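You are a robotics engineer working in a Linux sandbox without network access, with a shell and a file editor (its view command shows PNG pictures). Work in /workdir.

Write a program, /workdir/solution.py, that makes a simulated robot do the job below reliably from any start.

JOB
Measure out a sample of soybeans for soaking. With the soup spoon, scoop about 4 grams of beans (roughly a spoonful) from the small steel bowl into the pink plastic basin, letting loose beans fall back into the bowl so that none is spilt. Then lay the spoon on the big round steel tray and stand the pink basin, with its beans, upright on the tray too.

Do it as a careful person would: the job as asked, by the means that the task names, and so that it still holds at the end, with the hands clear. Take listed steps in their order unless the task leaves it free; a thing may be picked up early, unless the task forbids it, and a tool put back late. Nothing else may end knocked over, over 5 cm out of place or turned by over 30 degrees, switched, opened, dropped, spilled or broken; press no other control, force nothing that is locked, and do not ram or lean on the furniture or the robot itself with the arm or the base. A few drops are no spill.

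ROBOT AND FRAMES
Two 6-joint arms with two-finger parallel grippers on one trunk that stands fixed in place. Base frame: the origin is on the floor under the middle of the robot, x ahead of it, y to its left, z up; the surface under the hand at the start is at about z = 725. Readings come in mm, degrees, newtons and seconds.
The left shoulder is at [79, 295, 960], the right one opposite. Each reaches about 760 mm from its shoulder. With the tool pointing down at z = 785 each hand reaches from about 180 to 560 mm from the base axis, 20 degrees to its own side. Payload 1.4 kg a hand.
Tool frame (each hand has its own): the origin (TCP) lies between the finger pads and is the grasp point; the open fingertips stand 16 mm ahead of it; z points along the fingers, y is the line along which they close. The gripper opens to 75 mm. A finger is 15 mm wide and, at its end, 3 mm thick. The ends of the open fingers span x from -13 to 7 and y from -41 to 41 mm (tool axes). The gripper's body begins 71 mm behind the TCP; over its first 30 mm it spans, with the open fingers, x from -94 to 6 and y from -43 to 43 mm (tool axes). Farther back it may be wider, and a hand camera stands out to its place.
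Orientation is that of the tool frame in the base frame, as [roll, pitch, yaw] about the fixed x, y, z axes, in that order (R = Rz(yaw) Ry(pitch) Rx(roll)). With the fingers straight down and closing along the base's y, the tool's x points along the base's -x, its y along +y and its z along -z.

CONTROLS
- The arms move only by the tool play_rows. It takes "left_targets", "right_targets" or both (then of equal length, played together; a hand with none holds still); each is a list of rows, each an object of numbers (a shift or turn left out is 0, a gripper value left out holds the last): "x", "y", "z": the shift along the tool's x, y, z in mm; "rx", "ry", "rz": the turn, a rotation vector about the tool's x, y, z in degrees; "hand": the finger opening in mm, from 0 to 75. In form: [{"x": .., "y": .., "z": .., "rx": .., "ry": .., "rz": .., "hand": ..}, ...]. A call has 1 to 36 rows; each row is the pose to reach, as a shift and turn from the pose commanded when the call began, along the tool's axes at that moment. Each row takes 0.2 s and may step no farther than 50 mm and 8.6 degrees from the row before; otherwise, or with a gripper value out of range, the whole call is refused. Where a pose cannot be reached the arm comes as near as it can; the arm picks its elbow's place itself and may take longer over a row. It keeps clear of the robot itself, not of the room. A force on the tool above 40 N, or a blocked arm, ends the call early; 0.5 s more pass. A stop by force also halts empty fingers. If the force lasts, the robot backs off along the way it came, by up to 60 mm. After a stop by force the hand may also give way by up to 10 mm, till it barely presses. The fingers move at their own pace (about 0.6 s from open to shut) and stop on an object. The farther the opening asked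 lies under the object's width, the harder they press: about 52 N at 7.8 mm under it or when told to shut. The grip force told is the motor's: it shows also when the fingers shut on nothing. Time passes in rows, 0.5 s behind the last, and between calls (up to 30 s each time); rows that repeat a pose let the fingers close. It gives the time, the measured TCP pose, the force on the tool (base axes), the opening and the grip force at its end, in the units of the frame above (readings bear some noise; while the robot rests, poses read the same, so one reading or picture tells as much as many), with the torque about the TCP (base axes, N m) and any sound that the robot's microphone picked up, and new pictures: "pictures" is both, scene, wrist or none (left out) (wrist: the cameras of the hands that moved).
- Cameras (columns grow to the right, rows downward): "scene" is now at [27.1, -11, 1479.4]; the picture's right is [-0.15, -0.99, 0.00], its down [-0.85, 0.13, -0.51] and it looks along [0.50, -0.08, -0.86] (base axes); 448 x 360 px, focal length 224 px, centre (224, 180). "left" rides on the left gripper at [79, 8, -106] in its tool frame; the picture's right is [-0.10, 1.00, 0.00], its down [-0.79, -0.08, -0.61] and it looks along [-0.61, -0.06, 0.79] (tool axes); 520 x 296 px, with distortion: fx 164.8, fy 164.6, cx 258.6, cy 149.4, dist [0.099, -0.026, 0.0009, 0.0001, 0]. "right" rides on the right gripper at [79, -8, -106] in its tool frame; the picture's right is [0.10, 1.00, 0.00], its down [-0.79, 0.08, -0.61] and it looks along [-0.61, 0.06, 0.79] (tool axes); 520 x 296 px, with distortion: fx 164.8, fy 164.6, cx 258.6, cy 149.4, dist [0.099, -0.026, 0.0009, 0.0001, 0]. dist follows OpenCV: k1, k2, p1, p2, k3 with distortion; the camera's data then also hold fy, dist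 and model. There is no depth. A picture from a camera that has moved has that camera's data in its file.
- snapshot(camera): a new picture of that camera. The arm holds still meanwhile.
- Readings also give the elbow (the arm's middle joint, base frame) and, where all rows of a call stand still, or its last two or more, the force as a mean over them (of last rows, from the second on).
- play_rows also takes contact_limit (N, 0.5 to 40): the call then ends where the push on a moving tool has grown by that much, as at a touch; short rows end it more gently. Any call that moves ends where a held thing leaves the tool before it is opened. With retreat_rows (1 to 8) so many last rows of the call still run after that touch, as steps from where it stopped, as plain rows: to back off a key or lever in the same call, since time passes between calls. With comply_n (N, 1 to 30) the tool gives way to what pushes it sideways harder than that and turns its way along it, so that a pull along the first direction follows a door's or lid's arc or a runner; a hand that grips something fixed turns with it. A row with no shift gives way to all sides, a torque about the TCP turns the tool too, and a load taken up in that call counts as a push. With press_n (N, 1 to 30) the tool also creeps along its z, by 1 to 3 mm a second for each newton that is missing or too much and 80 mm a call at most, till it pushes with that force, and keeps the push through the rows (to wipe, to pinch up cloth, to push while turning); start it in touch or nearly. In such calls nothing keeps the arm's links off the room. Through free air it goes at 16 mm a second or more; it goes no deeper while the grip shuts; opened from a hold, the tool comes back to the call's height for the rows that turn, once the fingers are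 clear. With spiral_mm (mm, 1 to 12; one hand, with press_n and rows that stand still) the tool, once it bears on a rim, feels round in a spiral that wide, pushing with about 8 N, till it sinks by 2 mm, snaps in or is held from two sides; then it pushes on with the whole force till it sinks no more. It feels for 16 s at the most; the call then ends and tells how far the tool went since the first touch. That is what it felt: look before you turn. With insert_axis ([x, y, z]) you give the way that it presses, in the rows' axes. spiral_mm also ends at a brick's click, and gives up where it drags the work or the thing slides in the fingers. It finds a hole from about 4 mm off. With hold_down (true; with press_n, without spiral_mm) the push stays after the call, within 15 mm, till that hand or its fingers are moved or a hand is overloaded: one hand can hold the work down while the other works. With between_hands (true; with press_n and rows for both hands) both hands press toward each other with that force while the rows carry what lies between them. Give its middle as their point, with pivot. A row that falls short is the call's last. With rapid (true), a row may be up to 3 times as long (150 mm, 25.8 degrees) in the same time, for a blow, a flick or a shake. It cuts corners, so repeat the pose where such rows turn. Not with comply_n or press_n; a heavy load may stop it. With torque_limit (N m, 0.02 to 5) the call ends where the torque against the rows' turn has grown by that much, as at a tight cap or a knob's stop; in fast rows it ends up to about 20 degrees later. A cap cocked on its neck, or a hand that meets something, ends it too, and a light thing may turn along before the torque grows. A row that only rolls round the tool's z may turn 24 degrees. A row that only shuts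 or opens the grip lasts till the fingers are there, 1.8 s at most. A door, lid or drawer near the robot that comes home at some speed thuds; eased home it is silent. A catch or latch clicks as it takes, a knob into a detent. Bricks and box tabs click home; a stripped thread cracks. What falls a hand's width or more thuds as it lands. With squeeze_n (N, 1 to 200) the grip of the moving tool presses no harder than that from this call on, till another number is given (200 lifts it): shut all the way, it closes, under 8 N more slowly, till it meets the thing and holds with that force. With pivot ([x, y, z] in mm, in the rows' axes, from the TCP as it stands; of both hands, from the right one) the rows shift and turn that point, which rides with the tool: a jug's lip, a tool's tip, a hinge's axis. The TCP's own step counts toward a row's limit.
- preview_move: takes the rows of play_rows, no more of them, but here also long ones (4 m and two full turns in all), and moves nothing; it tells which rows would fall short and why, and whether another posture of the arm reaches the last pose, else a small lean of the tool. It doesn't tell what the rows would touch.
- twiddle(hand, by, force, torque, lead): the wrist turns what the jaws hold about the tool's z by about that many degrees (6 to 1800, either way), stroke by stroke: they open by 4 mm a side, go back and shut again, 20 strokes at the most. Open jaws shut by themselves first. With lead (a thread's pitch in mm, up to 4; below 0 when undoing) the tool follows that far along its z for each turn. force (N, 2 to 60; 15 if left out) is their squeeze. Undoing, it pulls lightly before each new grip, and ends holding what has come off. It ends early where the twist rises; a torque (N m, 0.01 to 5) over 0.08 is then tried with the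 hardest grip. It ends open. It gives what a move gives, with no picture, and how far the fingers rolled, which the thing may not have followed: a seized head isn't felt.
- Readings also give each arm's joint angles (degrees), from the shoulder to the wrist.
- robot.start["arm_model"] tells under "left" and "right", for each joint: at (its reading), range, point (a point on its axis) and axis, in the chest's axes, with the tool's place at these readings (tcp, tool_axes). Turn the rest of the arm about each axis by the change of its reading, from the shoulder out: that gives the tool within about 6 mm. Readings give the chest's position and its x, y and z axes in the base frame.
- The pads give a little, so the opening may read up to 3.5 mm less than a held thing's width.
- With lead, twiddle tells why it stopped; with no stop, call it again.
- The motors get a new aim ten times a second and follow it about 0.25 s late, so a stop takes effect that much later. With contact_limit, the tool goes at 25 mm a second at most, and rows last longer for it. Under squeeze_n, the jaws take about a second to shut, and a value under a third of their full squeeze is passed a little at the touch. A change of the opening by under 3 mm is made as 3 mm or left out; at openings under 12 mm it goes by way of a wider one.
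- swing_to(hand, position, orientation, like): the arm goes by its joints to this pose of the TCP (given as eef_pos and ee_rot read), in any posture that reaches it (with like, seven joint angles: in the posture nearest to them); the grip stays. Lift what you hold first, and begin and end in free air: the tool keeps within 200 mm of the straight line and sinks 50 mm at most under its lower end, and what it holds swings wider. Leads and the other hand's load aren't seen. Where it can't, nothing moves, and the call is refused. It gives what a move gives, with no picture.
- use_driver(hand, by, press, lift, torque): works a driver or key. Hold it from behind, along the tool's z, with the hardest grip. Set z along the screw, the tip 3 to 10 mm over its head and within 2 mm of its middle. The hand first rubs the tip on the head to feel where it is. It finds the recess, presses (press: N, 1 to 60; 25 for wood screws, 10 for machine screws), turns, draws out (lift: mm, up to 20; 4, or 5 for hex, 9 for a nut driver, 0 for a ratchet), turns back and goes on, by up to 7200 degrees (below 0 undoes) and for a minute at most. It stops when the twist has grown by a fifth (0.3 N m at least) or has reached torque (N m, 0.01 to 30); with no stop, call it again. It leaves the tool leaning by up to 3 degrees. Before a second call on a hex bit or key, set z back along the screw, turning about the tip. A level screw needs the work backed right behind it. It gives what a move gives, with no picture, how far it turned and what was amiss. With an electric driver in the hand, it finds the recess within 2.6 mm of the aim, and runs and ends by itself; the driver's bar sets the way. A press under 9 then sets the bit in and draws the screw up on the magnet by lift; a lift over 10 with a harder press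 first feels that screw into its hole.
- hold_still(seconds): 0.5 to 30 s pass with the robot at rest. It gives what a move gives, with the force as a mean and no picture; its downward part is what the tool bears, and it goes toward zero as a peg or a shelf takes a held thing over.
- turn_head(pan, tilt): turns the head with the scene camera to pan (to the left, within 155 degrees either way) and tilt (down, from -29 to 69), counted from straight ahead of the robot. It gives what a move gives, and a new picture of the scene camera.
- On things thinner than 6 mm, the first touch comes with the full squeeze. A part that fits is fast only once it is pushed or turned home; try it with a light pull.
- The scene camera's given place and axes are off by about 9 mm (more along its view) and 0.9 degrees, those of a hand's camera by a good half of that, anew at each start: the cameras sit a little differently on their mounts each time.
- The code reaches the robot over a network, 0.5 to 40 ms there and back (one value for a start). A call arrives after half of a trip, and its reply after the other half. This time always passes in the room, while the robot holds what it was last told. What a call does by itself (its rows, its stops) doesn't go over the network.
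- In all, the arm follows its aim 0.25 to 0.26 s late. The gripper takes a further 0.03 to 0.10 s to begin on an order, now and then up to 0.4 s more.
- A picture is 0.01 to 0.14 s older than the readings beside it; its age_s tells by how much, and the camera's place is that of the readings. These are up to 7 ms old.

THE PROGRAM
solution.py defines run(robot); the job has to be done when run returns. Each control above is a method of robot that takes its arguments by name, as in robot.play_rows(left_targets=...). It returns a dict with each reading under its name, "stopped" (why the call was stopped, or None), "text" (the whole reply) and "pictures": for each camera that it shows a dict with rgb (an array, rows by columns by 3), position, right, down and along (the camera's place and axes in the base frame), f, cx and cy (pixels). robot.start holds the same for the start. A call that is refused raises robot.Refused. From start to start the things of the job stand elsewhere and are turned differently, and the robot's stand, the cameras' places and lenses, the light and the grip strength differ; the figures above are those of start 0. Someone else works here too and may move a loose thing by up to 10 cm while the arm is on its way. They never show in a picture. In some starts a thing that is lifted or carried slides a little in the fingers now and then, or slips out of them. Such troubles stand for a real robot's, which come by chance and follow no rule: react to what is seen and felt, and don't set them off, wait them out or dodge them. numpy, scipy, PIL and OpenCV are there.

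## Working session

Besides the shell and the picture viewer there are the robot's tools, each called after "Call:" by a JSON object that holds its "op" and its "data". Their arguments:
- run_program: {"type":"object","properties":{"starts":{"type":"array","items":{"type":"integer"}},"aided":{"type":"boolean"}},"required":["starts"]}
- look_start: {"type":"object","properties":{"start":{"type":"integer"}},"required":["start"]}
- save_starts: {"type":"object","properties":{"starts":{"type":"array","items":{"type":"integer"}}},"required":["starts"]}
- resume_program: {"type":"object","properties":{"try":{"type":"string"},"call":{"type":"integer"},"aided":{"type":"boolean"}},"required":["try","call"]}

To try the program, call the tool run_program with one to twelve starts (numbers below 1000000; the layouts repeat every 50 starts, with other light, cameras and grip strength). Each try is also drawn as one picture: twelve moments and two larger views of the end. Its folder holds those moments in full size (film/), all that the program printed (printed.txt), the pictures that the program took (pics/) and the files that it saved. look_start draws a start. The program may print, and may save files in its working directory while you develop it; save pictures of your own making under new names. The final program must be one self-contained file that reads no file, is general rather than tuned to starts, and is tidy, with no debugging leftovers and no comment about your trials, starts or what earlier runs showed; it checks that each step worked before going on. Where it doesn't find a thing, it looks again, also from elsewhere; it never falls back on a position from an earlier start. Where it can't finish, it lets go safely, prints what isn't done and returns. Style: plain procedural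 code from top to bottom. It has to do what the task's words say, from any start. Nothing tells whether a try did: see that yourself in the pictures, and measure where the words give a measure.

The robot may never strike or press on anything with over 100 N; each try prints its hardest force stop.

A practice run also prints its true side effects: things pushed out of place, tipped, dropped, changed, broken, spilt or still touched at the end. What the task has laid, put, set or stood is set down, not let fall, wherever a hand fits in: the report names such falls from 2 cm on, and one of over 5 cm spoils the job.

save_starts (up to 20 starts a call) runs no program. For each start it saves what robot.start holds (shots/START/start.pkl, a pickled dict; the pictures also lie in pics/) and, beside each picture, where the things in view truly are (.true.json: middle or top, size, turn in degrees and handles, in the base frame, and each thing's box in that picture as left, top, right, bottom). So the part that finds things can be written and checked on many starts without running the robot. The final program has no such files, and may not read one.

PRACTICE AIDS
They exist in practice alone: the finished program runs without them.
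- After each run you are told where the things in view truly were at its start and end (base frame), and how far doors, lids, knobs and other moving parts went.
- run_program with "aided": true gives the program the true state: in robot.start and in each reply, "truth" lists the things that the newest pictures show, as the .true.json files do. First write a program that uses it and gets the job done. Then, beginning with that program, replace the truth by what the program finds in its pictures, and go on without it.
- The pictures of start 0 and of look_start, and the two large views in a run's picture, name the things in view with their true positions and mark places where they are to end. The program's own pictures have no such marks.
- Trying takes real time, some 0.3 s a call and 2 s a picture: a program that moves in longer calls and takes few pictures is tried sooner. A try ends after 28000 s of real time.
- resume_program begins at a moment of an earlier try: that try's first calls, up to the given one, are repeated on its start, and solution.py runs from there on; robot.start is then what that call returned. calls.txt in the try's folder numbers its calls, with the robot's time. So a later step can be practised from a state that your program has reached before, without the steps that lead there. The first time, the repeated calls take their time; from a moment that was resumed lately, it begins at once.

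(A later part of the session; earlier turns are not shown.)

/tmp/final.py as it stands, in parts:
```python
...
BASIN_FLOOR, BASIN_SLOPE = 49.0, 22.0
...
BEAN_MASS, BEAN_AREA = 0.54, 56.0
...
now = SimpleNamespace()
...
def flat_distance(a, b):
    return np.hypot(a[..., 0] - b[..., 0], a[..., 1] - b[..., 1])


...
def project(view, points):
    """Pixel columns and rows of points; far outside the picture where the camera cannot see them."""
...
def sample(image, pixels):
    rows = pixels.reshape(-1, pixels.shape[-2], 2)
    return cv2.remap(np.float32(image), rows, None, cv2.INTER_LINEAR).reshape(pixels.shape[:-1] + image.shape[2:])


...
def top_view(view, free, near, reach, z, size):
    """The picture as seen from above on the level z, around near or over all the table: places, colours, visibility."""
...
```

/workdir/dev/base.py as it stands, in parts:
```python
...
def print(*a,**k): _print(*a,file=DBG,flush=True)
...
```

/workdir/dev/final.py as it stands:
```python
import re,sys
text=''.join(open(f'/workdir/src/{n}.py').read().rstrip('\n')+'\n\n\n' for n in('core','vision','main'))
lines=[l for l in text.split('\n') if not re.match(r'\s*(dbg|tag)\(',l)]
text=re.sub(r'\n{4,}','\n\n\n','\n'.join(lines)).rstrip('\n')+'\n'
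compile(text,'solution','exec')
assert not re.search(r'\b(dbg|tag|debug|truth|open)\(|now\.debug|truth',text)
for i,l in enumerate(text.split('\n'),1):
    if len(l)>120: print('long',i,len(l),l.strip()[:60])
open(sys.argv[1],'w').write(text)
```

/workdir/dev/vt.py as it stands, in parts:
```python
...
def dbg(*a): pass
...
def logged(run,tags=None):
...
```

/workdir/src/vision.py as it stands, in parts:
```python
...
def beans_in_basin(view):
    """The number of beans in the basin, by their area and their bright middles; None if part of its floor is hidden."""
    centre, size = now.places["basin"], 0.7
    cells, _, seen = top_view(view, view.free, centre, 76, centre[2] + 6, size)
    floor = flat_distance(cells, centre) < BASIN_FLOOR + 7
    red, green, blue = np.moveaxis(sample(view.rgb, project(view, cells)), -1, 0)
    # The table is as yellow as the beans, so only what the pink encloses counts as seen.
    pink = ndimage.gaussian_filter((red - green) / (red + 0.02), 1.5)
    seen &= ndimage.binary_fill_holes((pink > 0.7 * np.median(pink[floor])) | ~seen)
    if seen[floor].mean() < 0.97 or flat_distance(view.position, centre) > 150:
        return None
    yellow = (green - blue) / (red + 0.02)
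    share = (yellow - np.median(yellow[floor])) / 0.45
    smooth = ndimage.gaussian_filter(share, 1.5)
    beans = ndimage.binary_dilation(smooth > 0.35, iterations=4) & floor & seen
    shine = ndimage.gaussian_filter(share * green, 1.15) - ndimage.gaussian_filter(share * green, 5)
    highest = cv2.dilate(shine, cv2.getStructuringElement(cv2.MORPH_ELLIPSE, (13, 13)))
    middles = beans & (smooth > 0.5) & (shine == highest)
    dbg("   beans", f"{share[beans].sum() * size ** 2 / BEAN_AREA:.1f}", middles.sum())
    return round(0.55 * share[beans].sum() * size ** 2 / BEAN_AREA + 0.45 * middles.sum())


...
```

View /workdir/dev/m0.png

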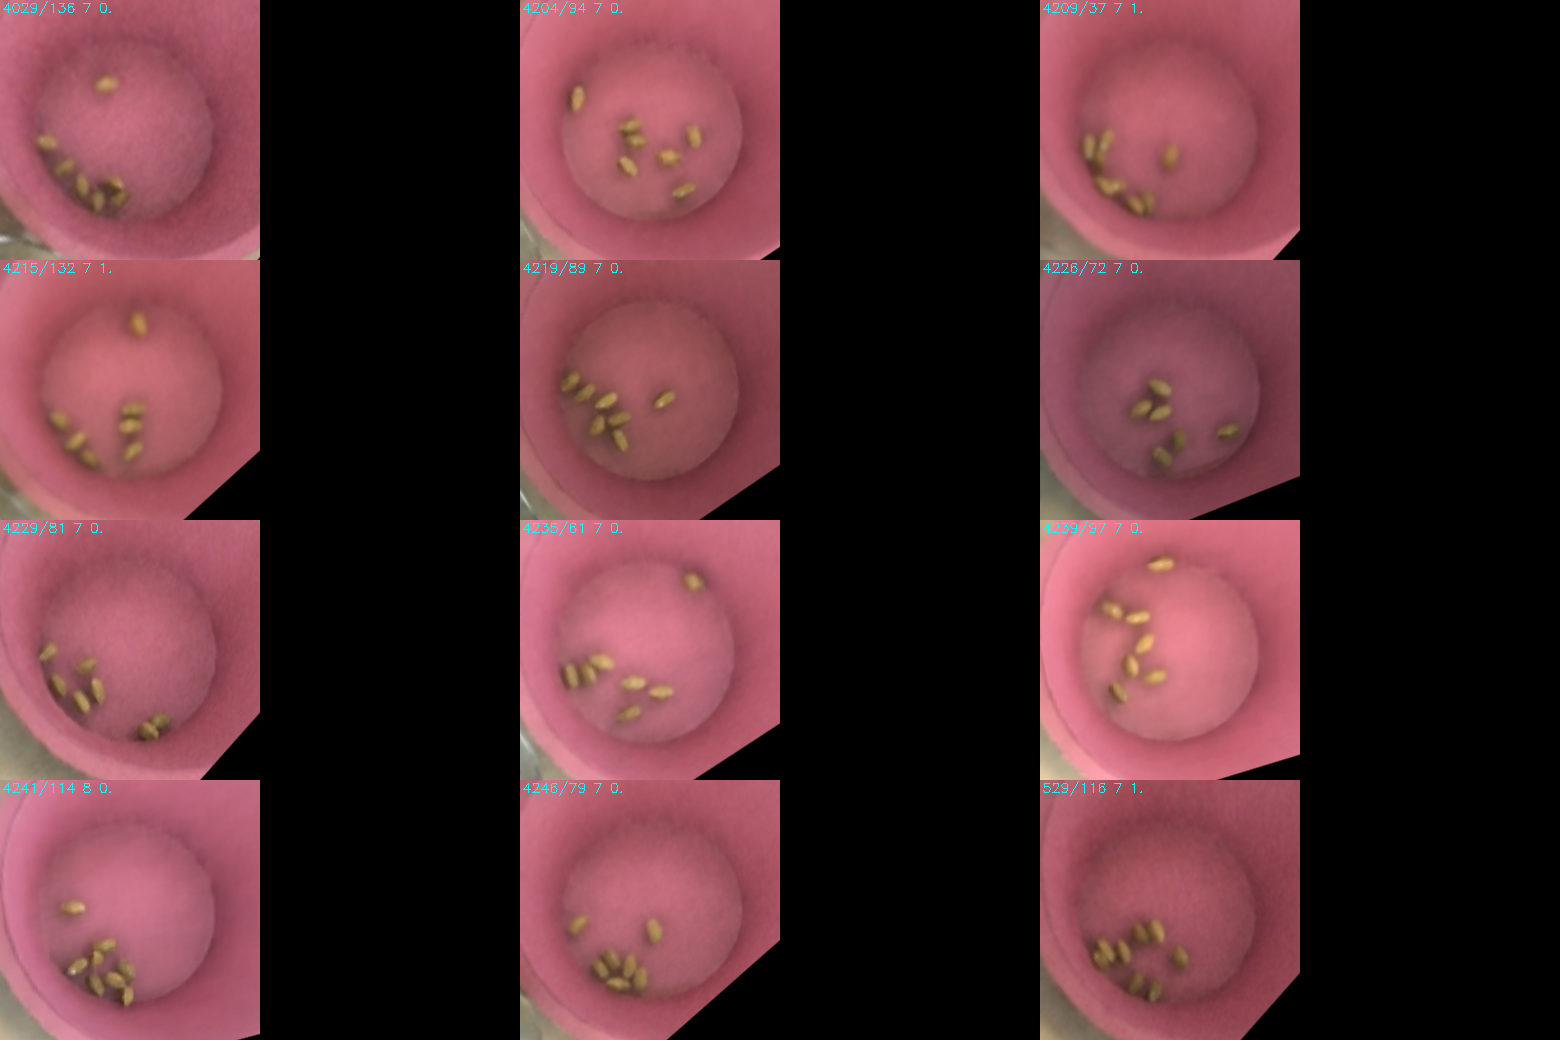

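```bash
cd /workdir && cat dev/fin.py; cat dev/fin2.py; grep -n -i "count" runs/066_start4226/printed.txt | tail -12; ls runs/066_start4226/pics | tail -60 | tr '\n' ' '; cat dev/cnt.py | head -60
```

```text
# per run: the last counting view and the view after the basin was stood down, both from above
exec(open('/workdir/dev/vt.py').read())
import re
ims=[]
for run in sys.argv[1:]:
    L=pickle.load(open(run+'/log.pkl','rb')); last=0; want=None
    for l in open(run+'/dbg.txt').read().split('\n'):
        m=re.match(r'\[(\d+)\]',l)
        if m: last=int(m.group(1))
        if l.startswith('COUNT') and 'None' not in l: want=(last,l[6:10])
    pair={}
    for i,tag,v,T in logged(run):
        if i==want[0] or tag=='stood':
            c=L[i+1][1]['basin']; cells,lab,seen=top_view(v,v.free,c,65,c[2]+6,0.5)
            im=(cv2.cvtColor(lab,cv2.COLOR_Lab2BGR)*255).astype(np.uint8)[:260,:260].copy()
            cv2.putText(im,f"{run.split('start')[1]}/{i} {want[1] if i==want[0] else tag}",(2,12),0,.45,(255,255,0),1); pair[i==want[0]]=im
    ims+=[pair[True],pair.get(False,pair[True]*0)]
sheet(ims,6)
# per run (clean build): crop of the last hand pictures around the pink basin
import sys,glob,json,cv2,numpy as np
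ims=[]
for run in sys.argv[1:]:
    fs=sorted(glob.glob(run+'/pics/*_left.png'))
    for f in fs[::-1][:1]:
        im=cv2.imread(f); lab=cv2.cvtColor(im.astype(np.float32)/255,cv2.COLOR_BGR2Lab)
        m=((lab[...,1]>18)&(lab[...,2]<lab[...,1])).astype(np.uint8)
        n,l,st,c=cv2.connectedComponentsWithStats(cv2.morphologyEx(m,cv2.MORPH_CLOSE,np.ones((7,7))))
        if n<2: crop=im
        else:
            k=1+np.argmax(st[1:,4]); x,y,w,h=st[k,:4]; cx,cy=x+w//2,y+h//2; r=int(max(w,h)*0.45)
            crop=cv2.getRectSubPix(im,(2*r,2*r),(float(cx),float(cy)))
        crop=cv2.resize(crop,(380,380),interpolation=cv2.INTER_CUBIC)
        p=open(run+'/printed.txt').read()
        import re
        g=re.search(r'about ([\d.]+) g',p)
        cv2.putText(crop,f"{run.split('start')[1]} {g.group(1) if g else '-'}g",(3,16),0,.6,(255,255,0),2); ims.append(crop)
ims+=[ims[0]*0]*(-len(ims)%4)
cv2.imwrite('dev/m0.png',np.vstack([np.hstack(ims[i:i+4]) for i in range(0,len(ims),4)]))
011_left.json 011_left.png 015_left.json 015_left.png 024_left.json 024_left.png 028_left.json 028_left.png 031_left.json 031_left.png 033_left.json 033_left.png 039_left.json 039_left.png 042_left.json 042_left.png 048_left.json 048_left.png 050_left.json 050_left.png 057_left.json 057_left.png 059_left.json 059_left.png 066_left.json 066_left.png 069_left.json 069_left.png 075_left.json 075_left.png 077_left.json 077_left.png 083_left.json 083_left.png 086_left.json 086_left.png 091_left.json 091_left.png 093_left.json 093_left.png 104_left.json 104_left.png 108_left.json 108_left.png 111_left.json 111_left.png 117_left.json 117_left.png 119_left.json 119_left.png 121_left.json 121_left.png 123_left.json 123_left.png 135_left.json 135_left.png 137_left.json 137_left.png 139_scene.json 139_scene.png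 exec(open('/workdir/dev/vt.py').read())
import re
ims=[]
for run in sys.argv[2:]:
    L=pickle.load(open(run+'/log.pkl','rb')); lines=open(run+'/dbg.txt').read().split('\n'); last=0; want={}
    for l in lines:
        m=re.match(r'\[(\d+)\]',l)
        if m: last=int(m.group(1))
        if l.startswith('COVER'): want[last]=l[6:11]
    for i,tag,v,T in logged(run):
        if tag.startswith('tip'):
            im=cv2.resize((v.rgb[0:130,195:325,::-1]*255).astype(np.uint8),(200,200),interpolation=cv2.INTER_CUBIC); lab=tag
        elif i in want and want[i]!='0.0':
            c=L[i+1][1]['basin']; cells,lab,seen=top_view(v,v.free,c,65,c[2]+6,0.65)
            im=(cv2.cvtColor(lab,cv2.COLOR_Lab2BGR)*255).astype(np.uint8)[:200,:200].copy(); lab=want[i]
        else: continue
        cv2.putText(im,f"{run.split('start')[1]}/{i} {lab}",(2,12),0,.45,(255,255,0),1); ims.append(im)
sheet(ims,int(sys.argv[1]))
```

```bash
cd /workdir && cat dev/vt.py; grep -n "COUNT" runs/066_start4226/dbg.txt; python3 - <<'E'
import cv2,numpy as np
ims=[]
for n in ('091','093','104','108','111','117','119','121','123','135','137'):
    im=cv2.imread(f'runs/066_start4226/pics/{n}_left.png'); cv2.putText(im,n,(3,16),0,.6,(255,255,0),2); ims.append(im)
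ims.append(ims[0]*0)
cv2.imwrite('dev/m1.png',np.vstack([np.hstack(ims[i:i+3]) for i in range(0,12,3)]))
E
```

```text
import pickle,json,glob,sys,time
exec(open('src/core.py').read()); 
exec(open('src/vision.py').read())
np.set_printoptions(precision=1, suppress=True, linewidth=170)
def dbg(*a): pass
now.camera_error=np.zeros(3); CALIB=True
NAMES=dict(bowl="steel bowl", basin="plastic basin", tray="round tray")
def shots(s):
    st=pickle.load(open(f'shots/{s}/start.pkl','rb')); T={}
    for c in ('scene','left','right'):
        for t in json.load(open(f'shots/{s}/pics/000_{c}.true.json'))['things']: T[t['name']]=t
    return st,T
def logged(run,tags=None):
    L=pickle.load(open(run+'/log.pkl','rb')); T={}
    now.camera_error=np.zeros(3); now.reading=L[0][2]
    if CALIB and 'left' in L[0][2].get('pictures',{}): calibrate(L[0][2]['pictures']['left'])
    for i,(tag,_,r) in enumerate(L):
        T.update({t['name']:t for t in r.get('truth',[])})
        if 'left_eef_pos' in r: now.reading=r
        if i and 'left' in r.get('pictures',{}) and (tags is None or tag in tags):
            yield i,tag,make_view(r['pictures']['left'],read_tool()),dict(T)
def draw(view,outs,label=''):
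    im=(view.rgb[...,::-1]*255).astype(np.uint8).copy(); im[~view.free]=im[~view.free]//2+np.uint8([60,0,0]); im=cv2.resize(im,None,fx=2,fy=2,interpolation=cv2.INTER_CUBIC)
    for o in outs:
        for u,v in project(view,o[:,0] if o.ndim==3 else o): cv2.circle(im,(int(2*u+1),int(2*v+1)),1,(0,255,0),-1)
    cv2.putText(im,label,(3,15),0,.5,(0,255,255),1); return im
def sheet(ims,cols,out='dev/m0.png',sc=1):
    ims=list(ims); ims+=[ims[0]*0]*(-len(ims)%cols); cv2.imwrite(out,cv2.resize(np.vstack([np.hstack(ims[i:i+cols]) for i in range(0,len(ims),cols)]),None,fx=sc,fy=sc,interpolation=cv2.INTER_AREA))

def places(T): now.places={k:np.array([*T[n]['centre'][:2],725.]) for k,n in NAMES.items()}
def scene(run):
    L=pickle.load(open(run+'/log.pkl','rb')); T={}
    for _,_,r in L: T.update({t['name']:t for t in r.get('truth',[])})
    return make_view([r for _,_,r in L[1:] if 'scene' in r.get('pictures',{})][0]['pictures']['scene']),T
def f2(x): return ' '.join(f'{a:.2f}' for a in x)
def serr(P,T):
    s=T['soup spoon']; h=s['yaw']-90
    return '--' if P is None else str(np.r_[rz(-h)@(P[:3,3]-[*s['centre'][:2],s['centre'][2]-6]),wrap(bearing(P[:3,0])-h)])

CAMAX=np.array([[-0.10,1.0,0.0],[-0.79,-0.08,-0.61],[-0.61,-0.06,0.79]]).T
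u_,_,vt_=np.linalg.svd(CAMAX); CAMAX=u_@vt_
def pic(path,opening=34):
    "view from a saved picture and its json"
    s=json.load(open(path[:-4]+'.json')); s['rgb']=cv2.imread(path)[...,::-1].copy(); tool=None
    if 'left' in path:
        R=np.array([s['right'],s['down'],s['along']]).T@CAMAX.T; tool=pose(np.array(s['position'])-R@CAMERA,R)
        now.reading={'left_grip_width':opening}
    return make_view(s,tool)
55:COUNT 0 0.0
103:COUNT 1 0.0
167:COUNT 2 0.0
209:COUNT 7 0.0
304:RECOUNT 7 7
```

View /workdir/dev/m1.png

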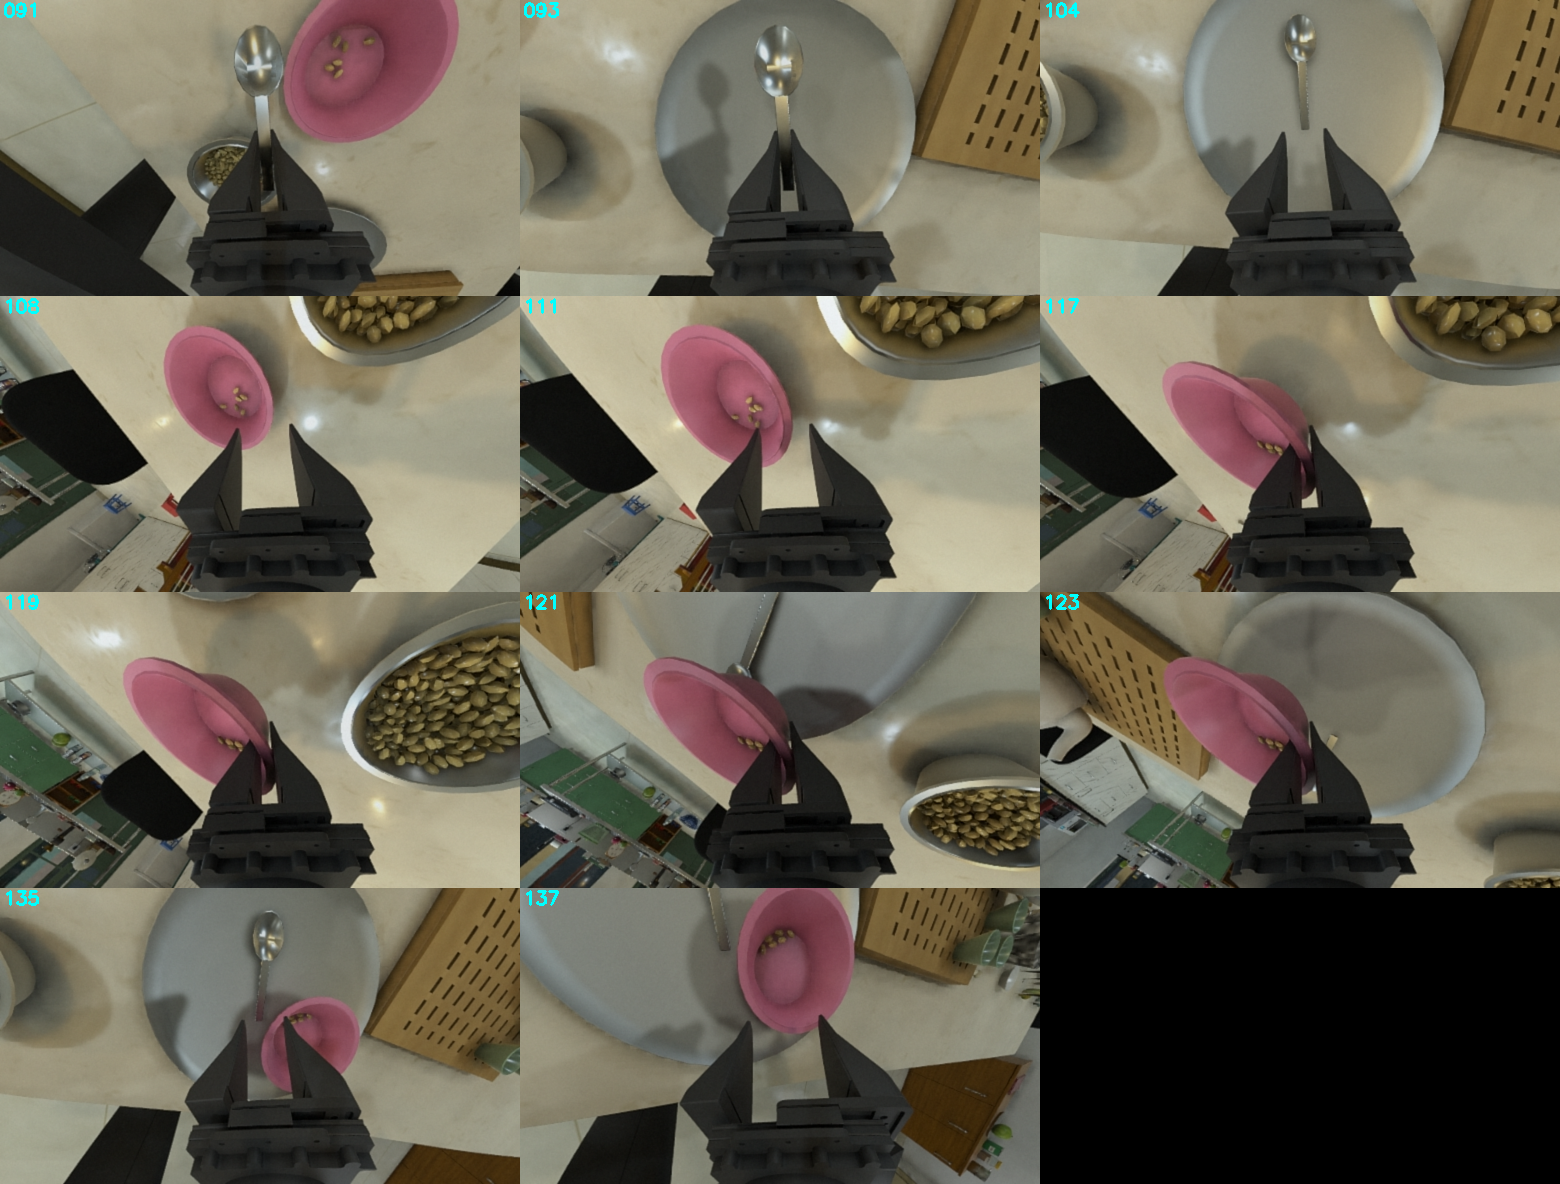

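```bash
cd /workdir && cat > dev/t87.py <<'E'
# parts of the bean count for each counting view of the given runs
exec(open('/workdir/dev/vt.py').read())
import re
def parts(view, centre):
    size=0.7
    cells, _, seen = top_view(view, view.free, centre, 76, centre[2] + 6, size)
    floor = flat_distance(cells, centre) < BASIN_FLOOR + 7
    red, green, blue = np.moveaxis(sample(view.rgb, project(view, cells)), -1, 0)
    pink = ndimage.gaussian_filter((red - green) / (red + 0.02), 1.5)
    seen &= ndimage.binary_fill_holes((pink > 0.7 * np.median(pink[floor])) | ~seen)
    yellow = (green - blue) / (red + 0.02)
    share = (yellow - np.median(yellow[floor])) / 0.45
    smooth = ndimage.gaussian_filter(share, 1.5)
    beans = ndimage.binary_dilation(smooth > 0.35, iterations=4) & floor & seen
    shine = ndimage.gaussian_filter(share * green, 1.15) - ndimage.gaussian_filter(share * green, 5)
    highest = cv2.dilate(shine, cv2.getStructuringElement(cv2.MORPH_ELLIPSE, (13, 13)))
    middles = beans & (smooth > 0.5) & (shine == highest)
    return share[beans].sum()*size**2/BEAN_AREA, middles.sum(), np.median(yellow[floor]), smooth[middles], np.dstack([red,green,blue]), floor&seen
out=[]
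for run in sys.argv[1:]:
    try: L=pickle.load(open(run+'/log.pkl','rb'))
    except Exception: continue
    last=0; want={}
    for l in open(run+'/dbg.txt').read().split('\n'):
        m=re.match(r'\[(\d+)\]',l)
        if m: last=int(m.group(1))
        if l.startswith('COUNT') and 'None' not in l: want[last]=l.split()[1]
    for i,tag,v,T in logged(run):
        if i in want and want[i]!='0' and want[i]!='0.0':
            a,m,y,pk,rgb,ok=parts(v,L[i+1][1]['basin'])
            out.append(dict(run=run,i=i,a=a,m=m,y=y,pk=pk,rgb=rgb,ok=ok,said=want[i],slant=flat_distance(v.position,L[i+1][1]['basin']),up=v.position[2]-L[i+1][1]['basin'][2]))
pickle.dump(out,open('/tmp/parts.pkl','wb'))
for o in out[-40:]: print(o['run'][5:],o['i'],o['said'],f"a={o['a']:.2f} m={o['m']} y={o['y']:.2f} pk={np.median(o['pk']) if len(o['pk']) else 0:.2f} slant={o['slant']:.0f} up={o['up']:.0f}")
print(len(out))
E
ls runs | cut -c1-3 | sort -u | tail -20 | tr '\n' ' '; time python3 -W ignore dev/t87.py runs/05[5-9]_* runs/06[0-6]_*
```

```text
047 048 049 050 051 052 053 054 055 056 057 058 059 060 061 062 063 064 065 066 065_start4148 59 1 a=1.09 m=1 y=-0.09 pk=0.77 slant=91 up=233
065_start4148 86 4 a=4.47 m=4 y=-0.09 pk=0.79 slant=90 up=236
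065_start4148 99 5 a=5.60 m=5 y=-0.09 pk=0.79 slant=91 up=238
065_start4148 112 10 a=10.25 m=9 y=-0.09 pk=0.80 slant=91 up=235
065_start529 85 1 a=0.88 m=1 y=-0.07 pk=0.65 slant=124 up=238
065_start529 98 5 a=4.78 m=5 y=-0.06 pk=0.65 slant=88 up=261
065_start529 126 6 a=5.58 m=6 y=-0.06 pk=0.63 slant=96 up=274
065_start529 156 7 a=6.88 m=7 y=-0.06 pk=0.64 slant=94 up=277
066_start4029 71 4 a=3.79 m=4 y=-0.08 pk=0.66 slant=91 up=273
066_start4029 97 5 a=5.18 m=5 y=-0.08 pk=0.68 slant=102 up=264
066_start4029 123 6 a=6.07 m=6 y=-0.08 pk=0.69 slant=98 up=274
066_start4029 136 7 a=7.06 m=7 y=-0.08 pk=0.68 slant=97 up=272
066_start4204 61 3 a=2.78 m=3 y=-0.06 pk=0.70 slant=95 up=241
066_start4204 74 4 a=3.72 m=4 y=-0.06 pk=0.70 slant=94 up=241
066_start4204 94 7 a=6.81 m=7 y=-0.06 pk=0.70 slant=93 up=241
066_start4209 37 7 a=6.85 m=7 y=-0.06 pk=0.67 slant=110 up=249
066_start4215 60 2 a=1.91 m=2 y=-0.04 pk=0.69 slant=89 up=219
066_start4215 80 3 a=2.99 m=3 y=-0.04 pk=0.69 slant=92 up=227
066_start4215 106 4 a=3.91 m=4 y=-0.04 pk=0.68 slant=93 up=222
066_start4215 132 7 a=7.06 m=7 y=-0.04 pk=0.70 slant=92 up=224
066_start4219 36 6 a=5.89 m=6 y=-0.03 pk=0.68 slant=88 up=245
066_start4219 89 7 a=7.25 m=7 y=-0.03 pk=0.70 slant=88 up=246
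066_start4226 39 1 a=1.07 m=1 y=-0.08 pk=0.76 slant=102 up=240
066_start4226 59 2 a=1.96 m=2 y=-0.08 pk=0.76 slant=103 up=241
066_start4226 72 7 a=6.67 m=7 y=-0.08 pk=0.76 slant=103 up=241
066_start4229 54 5 a=5.57 m=5 y=-0.08 pk=0.74 slant=135 up=248
066_start4229 81 7 a=7.03 m=7 y=-0.08 pk=0.74 slant=129 up=238
066_start4235 61 7 a=7.28 m=7 y=-0.08 pk=0.71 slant=91 up=263
066_start4239 71 5 a=4.97 m=5 y=-0.05 pk=0.68 slant=93 up=239
066_start4239 84 6 a=5.73 m=6 y=-0.05 pk=0.66 slant=90 up=240
066_start4239 97 7 a=7.22 m=7 y=-0.05 pk=0.69 slant=91 up=241
066_start4241 75 3 a=2.99 m=3 y=-0.10 pk=0.77 slant=99 up=246
066_start4241 88 4 a=3.87 m=4 y=-0.10 pk=0.73 slant=98 up=250
066_start4241 101 6 a=6.29 m=6 y=-0.10 pk=0.74 slant=99 up=250
066_start4241 114 8 a=8.23 m=8 y=-0.10 pk=0.77 slant=99 up=248
066_start4246 66 6 a=6.19 m=6 y=-0.07 pk=0.74 slant=97 up=228
066_start4246 79 7 a=7.21 m=7 y=-0.07 pk=0.74 slant=93 up=227
066_start529 88 5 a=4.92 m=5 y=-0.06 pk=0.71 slant=115 up=254
066_start529 101 6 a=6.42 m=6 y=-0.06 pk=0.67 slant=111 up=276
066_start529 116 7 a=7.85 m=7 y=-0.06 pk=0.70 slant=115 up=251
184
real	0m44.939s
user	0m42.451s
sys	0m4.292s
```

```bash
cd /workdir && python3 - <<'E'
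import cv2,numpy as np
ims=[]
for n,(cx,cy,r) in (('091',(350,56,36)),('108',(234,105,24)),('111',(228,112,26)),('137',(256,56,28))):
    im=cv2.imread(f'runs/066_start4226/pics/{n}_left.png')
    c=cv2.resize(im[cy-r:cy+r,cx-r:cx+r],(480,480),interpolation=cv2.INTER_LANCZOS4)
    cv2.putText(c,n,(3,16),0,.6,(255,255,0),2); ims.append(c)
cv2.imwrite('dev/m1.png',np.vstack([np.hstack(ims[:2]),np.hstack(ims[2:])]))
import pickle
O=pickle.load(open('/tmp/parts.pkl','rb'))
d=np.array([o['a']-o['m'] for o in O]); print(np.round(np.percentile(d,[0,2,10,50,90,98,100]),2))
for o in O:
    if abs(o['a']-o['m'])>0.75: print(o['run'],o['i'],o['said'],round(o['a'],2),o['m'])
E
```

```text
[-1.24 -0.89 -0.55 -0.11  0.29  0.62  1.25]
runs/059_start825 78 6 5.12 6
runs/059_start825 159 6 5.97 7
runs/060_start825 94 5 4.85 6
runs/060_start825 107 7 6.76 8
runs/060_start903 102 8 7.24 8
runs/064_start4009 76 8 7.17 8
runs/065_start4124 62 4 4.08 5
runs/065_start4148 112 10 10.25 9
runs/066_start529 116 7 7.85 7
```

View /workdir/dev/m1.png

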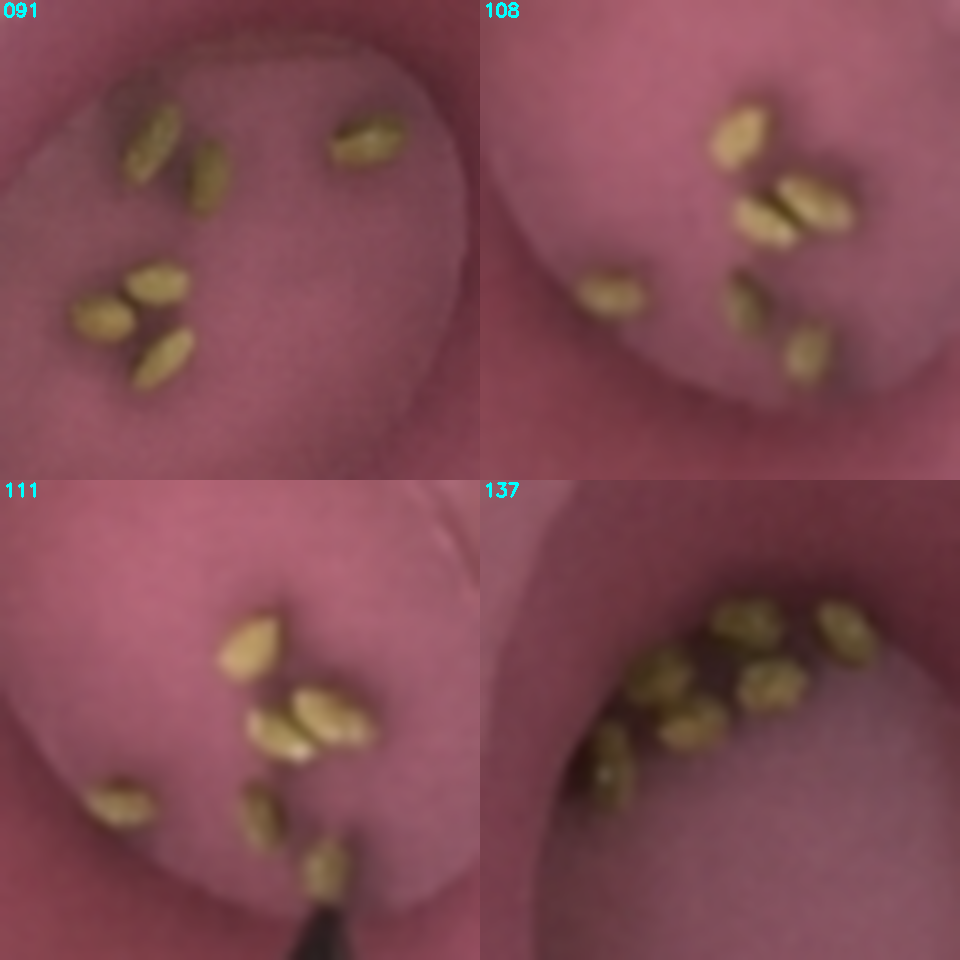

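```bash
cd /workdir && python3 - <<'E'
import pickle,numpy as np,cv2
O=pickle.load(open('/tmp/parts.pkl','rb'))
O=[o for o in O if o['m']>0]
a=np.array([o['a'] for o in O]); m=np.array([o['m'] for o in O]); pk=np.array([np.median(o['pk']) for o in O]); up=np.array([o['up'] for o in O]); sl=np.array([o['slant'] for o in O])
r=np.log(a/m)
for X,name in ((np.c_[np.ones(len(a))],'none'),(np.c_[np.ones(len(a)),np.log(pk/.7)],'pk'),(np.c_[np.ones(len(a)),np.log(pk/.7),np.log(up/240),sl/up-0.4],'all')):
    c=np.linalg.lstsq(X,r,rcond=None)[0]; print(name,c.round(3),np.std(r-X@c).round(3),np.median(np.abs(r-X@c)).round(3))
an=a*0.71/pk
amb=[k for k in range(len(O)) if abs(an[k]-m[k])>0.4 or abs(a[k]-m[k])>0.55 or '066_start4226' in O[k]['run']]
ims=[]
for k in amb:
    o=O[k]; im=(np.clip(o['rgb'][...,::-1]*1.15,0,1)*255).astype(np.uint8)[22:-22,22:-22]; im=cv2.resize(im,(260,260),interpolation=cv2.INTER_CUBIC)
    cv2.putText(im,f"{k} a{a[k]:.1f} n{an[k]:.1f} m{m[k]}",(2,14),0,.5,(255,255,0),1); ims.append(im)
print(len(amb))
ims+=[ims[0]*0]*(-len(ims)%7)
cv2.imwrite('dev/m1.png',np.vstack([np.hstack(ims[i:i+7]) for i in range(0,len(ims),7)]))
E
```

```text
none [-0.03] 0.068 0.042
pk [-0.028  0.826] 0.05 0.034
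all [-0.028  0.881  0.203  0.062] 0.049 0.032
45
```

View /workdir/dev/m1.png

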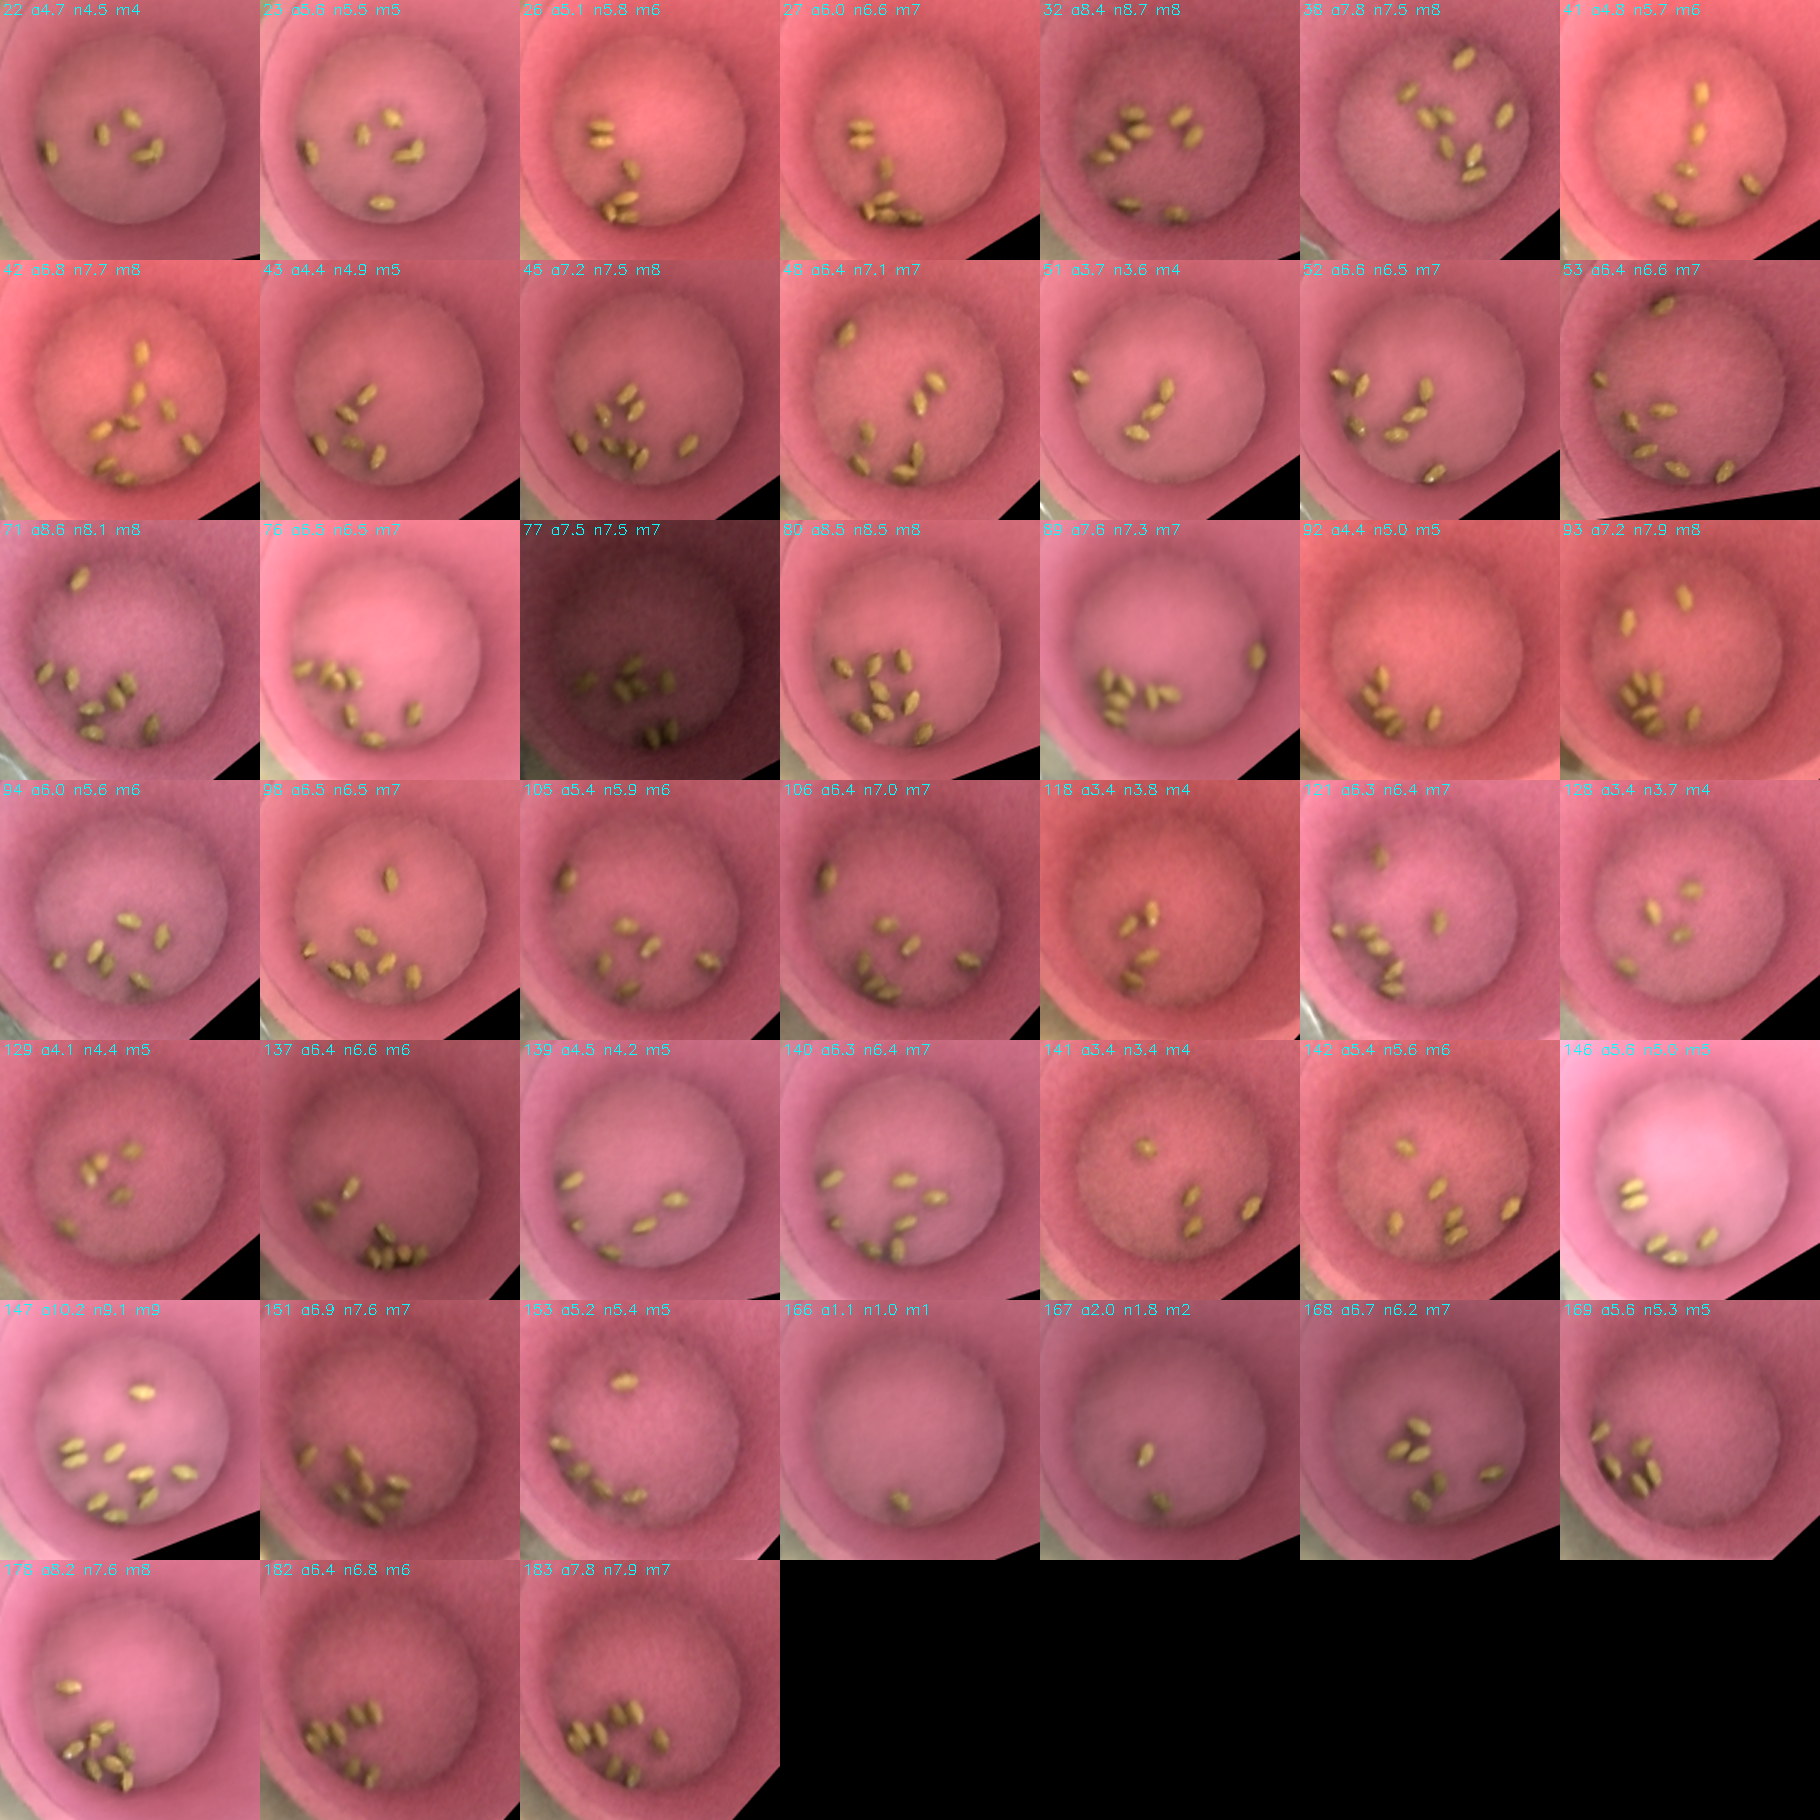

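```bash
cd /workdir && python3 - <<'E'
s=open('src/vision.py').read()
old="""    return round(0.55 * share[beans].sum() * size ** 2 / BEAN_AREA + 0.45 * middles.sum())
"""
new="""    # How yellow a bean looks differs from camera to camera, so the area is scaled by the yellow of the middles.
    area = share[beans].sum() * size ** 2 * 0.71 / np.median([0.71, *smooth[middles]])
    return round(0.7 * area / BEAN_AREA + 0.3 * middles.sum())
"""
assert s.count(old)==1
open('src/vision.py','w').write(s.replace(old,new))
E
cat > dev/t88.py <<'E'
# new counts against the logged ones, for counting views and recounts
exec(open('/workdir/dev/vt.py').read())
import re
for run in sys.argv[1:]:
    try: L=pickle.load(open(run+'/log.pkl','rb'))
    except Exception: continue
    last=0; want={}
    for l in open(run+'/dbg.txt').read().split('\n'):
        m=re.match(r'\[(\d+)\]',l)
        if m: last=int(m.group(1))
        if re.match('(RE)?COUNT',l) and 'None' not in l: want[last]=('R' if l[0]=='R' else '')+l.split()[1]
    out=[]
    for i,tag,v,T in logged(run):
        if i in want and i+1<len(L):
            now.places={'basin':L[i+1][1]['basin']}
            n=beans_in_basin(v); old=want[i]
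            out.append(old if str(n)==old.lstrip('R') else f'{old}>{n}')
    print(run[5:],' '.join(out))
E
python3 -W ignore dev/t88.py runs/059_* runs/06[0-6]_* | awk '{printf "%s | ", $0} END{print ""}' | fold -w 200
```

```text
059_start2028 0 3 4 6 7 R7>8 | 059_start646 0 4 5 7 R8 | 059_start805 0 2 6 8 R9>8 | 059_start808 0 5 6 8 R8 | 059_start812 0 1 3 4 7 R7 | 059_start819 0 2 3 6 7 R7 | 059_start821 0 4 4 5 8 R8 | 059_s
tart825 0 4 6 6>7 R6>7 | 059_start833 0 4 6 7 R8 | 059_start839 0 4 8 R8 | 059_start841 0 1 5 7 R7 | 059_start845 0 4 5 8 R9>8 | 060_start825 0 2 3 5>6 7>8 R7>8 | 060_start903 0 5 6 8 R8>9 | 060_start
907 0 3 5 7 R7 | 060_start913 0 2 3 4 7 R7 | 060_start918 0 7 R7 | 060_start922 0 2 3 4 6 7 R7 | 060_start927 0 1 3 4 8 R8 | 060_start931 0 3 4 6 6 7 R7 | 060_start936 0 2 3 5 8 R9 | 060_start940 0 1 
3 4 6 7 R7 | 060_start944 0 7 R7 | 060_start949 0 2 6 8 R8 | 061_start918  | 063_start3020 0 2 5 7 R7 | 063_start3029 0 2 7 R7 | 064_start3029 0 6 7 R8 | 064_start4007 0 5 7 R7>8 | 064_start4009 0 1 3
 5 8 R8 | 064_start4015 0 6 7 R7 | 064_start4022 0 3 4 7 R7 | 064_start4029 0 7 R7 | 064_start4046 0 5 7 R7>8 | 064_start509 0 3 4 8 R8 | 064_start529 0 6 7 R7 | 064_start579 0 6 7 R7 | 064_start615 0
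 4 5 7 R7 | 064_start629 0 5 6 7 R7 | 065_start3029 0 3 7 R7 | 065_start4009 0 3 4 8 R8 | 065_start4029 0 5 7 R7 | 065_start4109 0 4 5 7 R7 | 065_start4115 0 5 6 7 R8 | 065_start4124 0 4 4>5 8 R8 | 06
5_start4125 0 1 3 8 R8 | 065_start4129 0 4 4 6 6 8 R8 | 065_start4133 0 5 7 R7 | 065_start4146 0 4 6 7 R8 | 065_start4148 0 1 4 5 10>9 R9 | 065_start529 0 1 5 6 7 R7 | 066_start4029 0 4 5 6 7 R8 | 066
_start4204 0 3 4 7 R7 | 066_start4209 0 7 R8>9 | 066_start4215 0 2 3 4 7 R7 | 066_start4219 0 6 7 R7 | 066_start4226 0 1 2 7>6 R7>6 | 066_start4229 0 5 7 R7 | 066_start4235 0 7 R7 | 066_start4239 0 0 
5 6 7 R7 | 066_start4241 0 3 4 6 8 R9>8 | 066_start4246 0 6 7 R7 | 066_start529 0 5 6>7 7>8 R8 | 
```

```bash
cd /workdir && rm -rf src_v12 && cp -r src src_v12 && python3 dev/final.py /tmp/final.py && cp /tmp/final.py solution.py && cp solution.py dev/solution_v12_clean.py && python3 -m py_compile solution.py && md5sum solution.py && awk 'length>120' solution.py | wc -l && grep -n -i -E "dbg|debug|truth|pickle|open\(|import os|aided" solution.py; python3 -m pyflakes solution.py 2>&1 | head
```

```text
f3a2747da0846ea3b79c9d80953ab07a  solution.py
0
python3.13: No module named pyflakes
```

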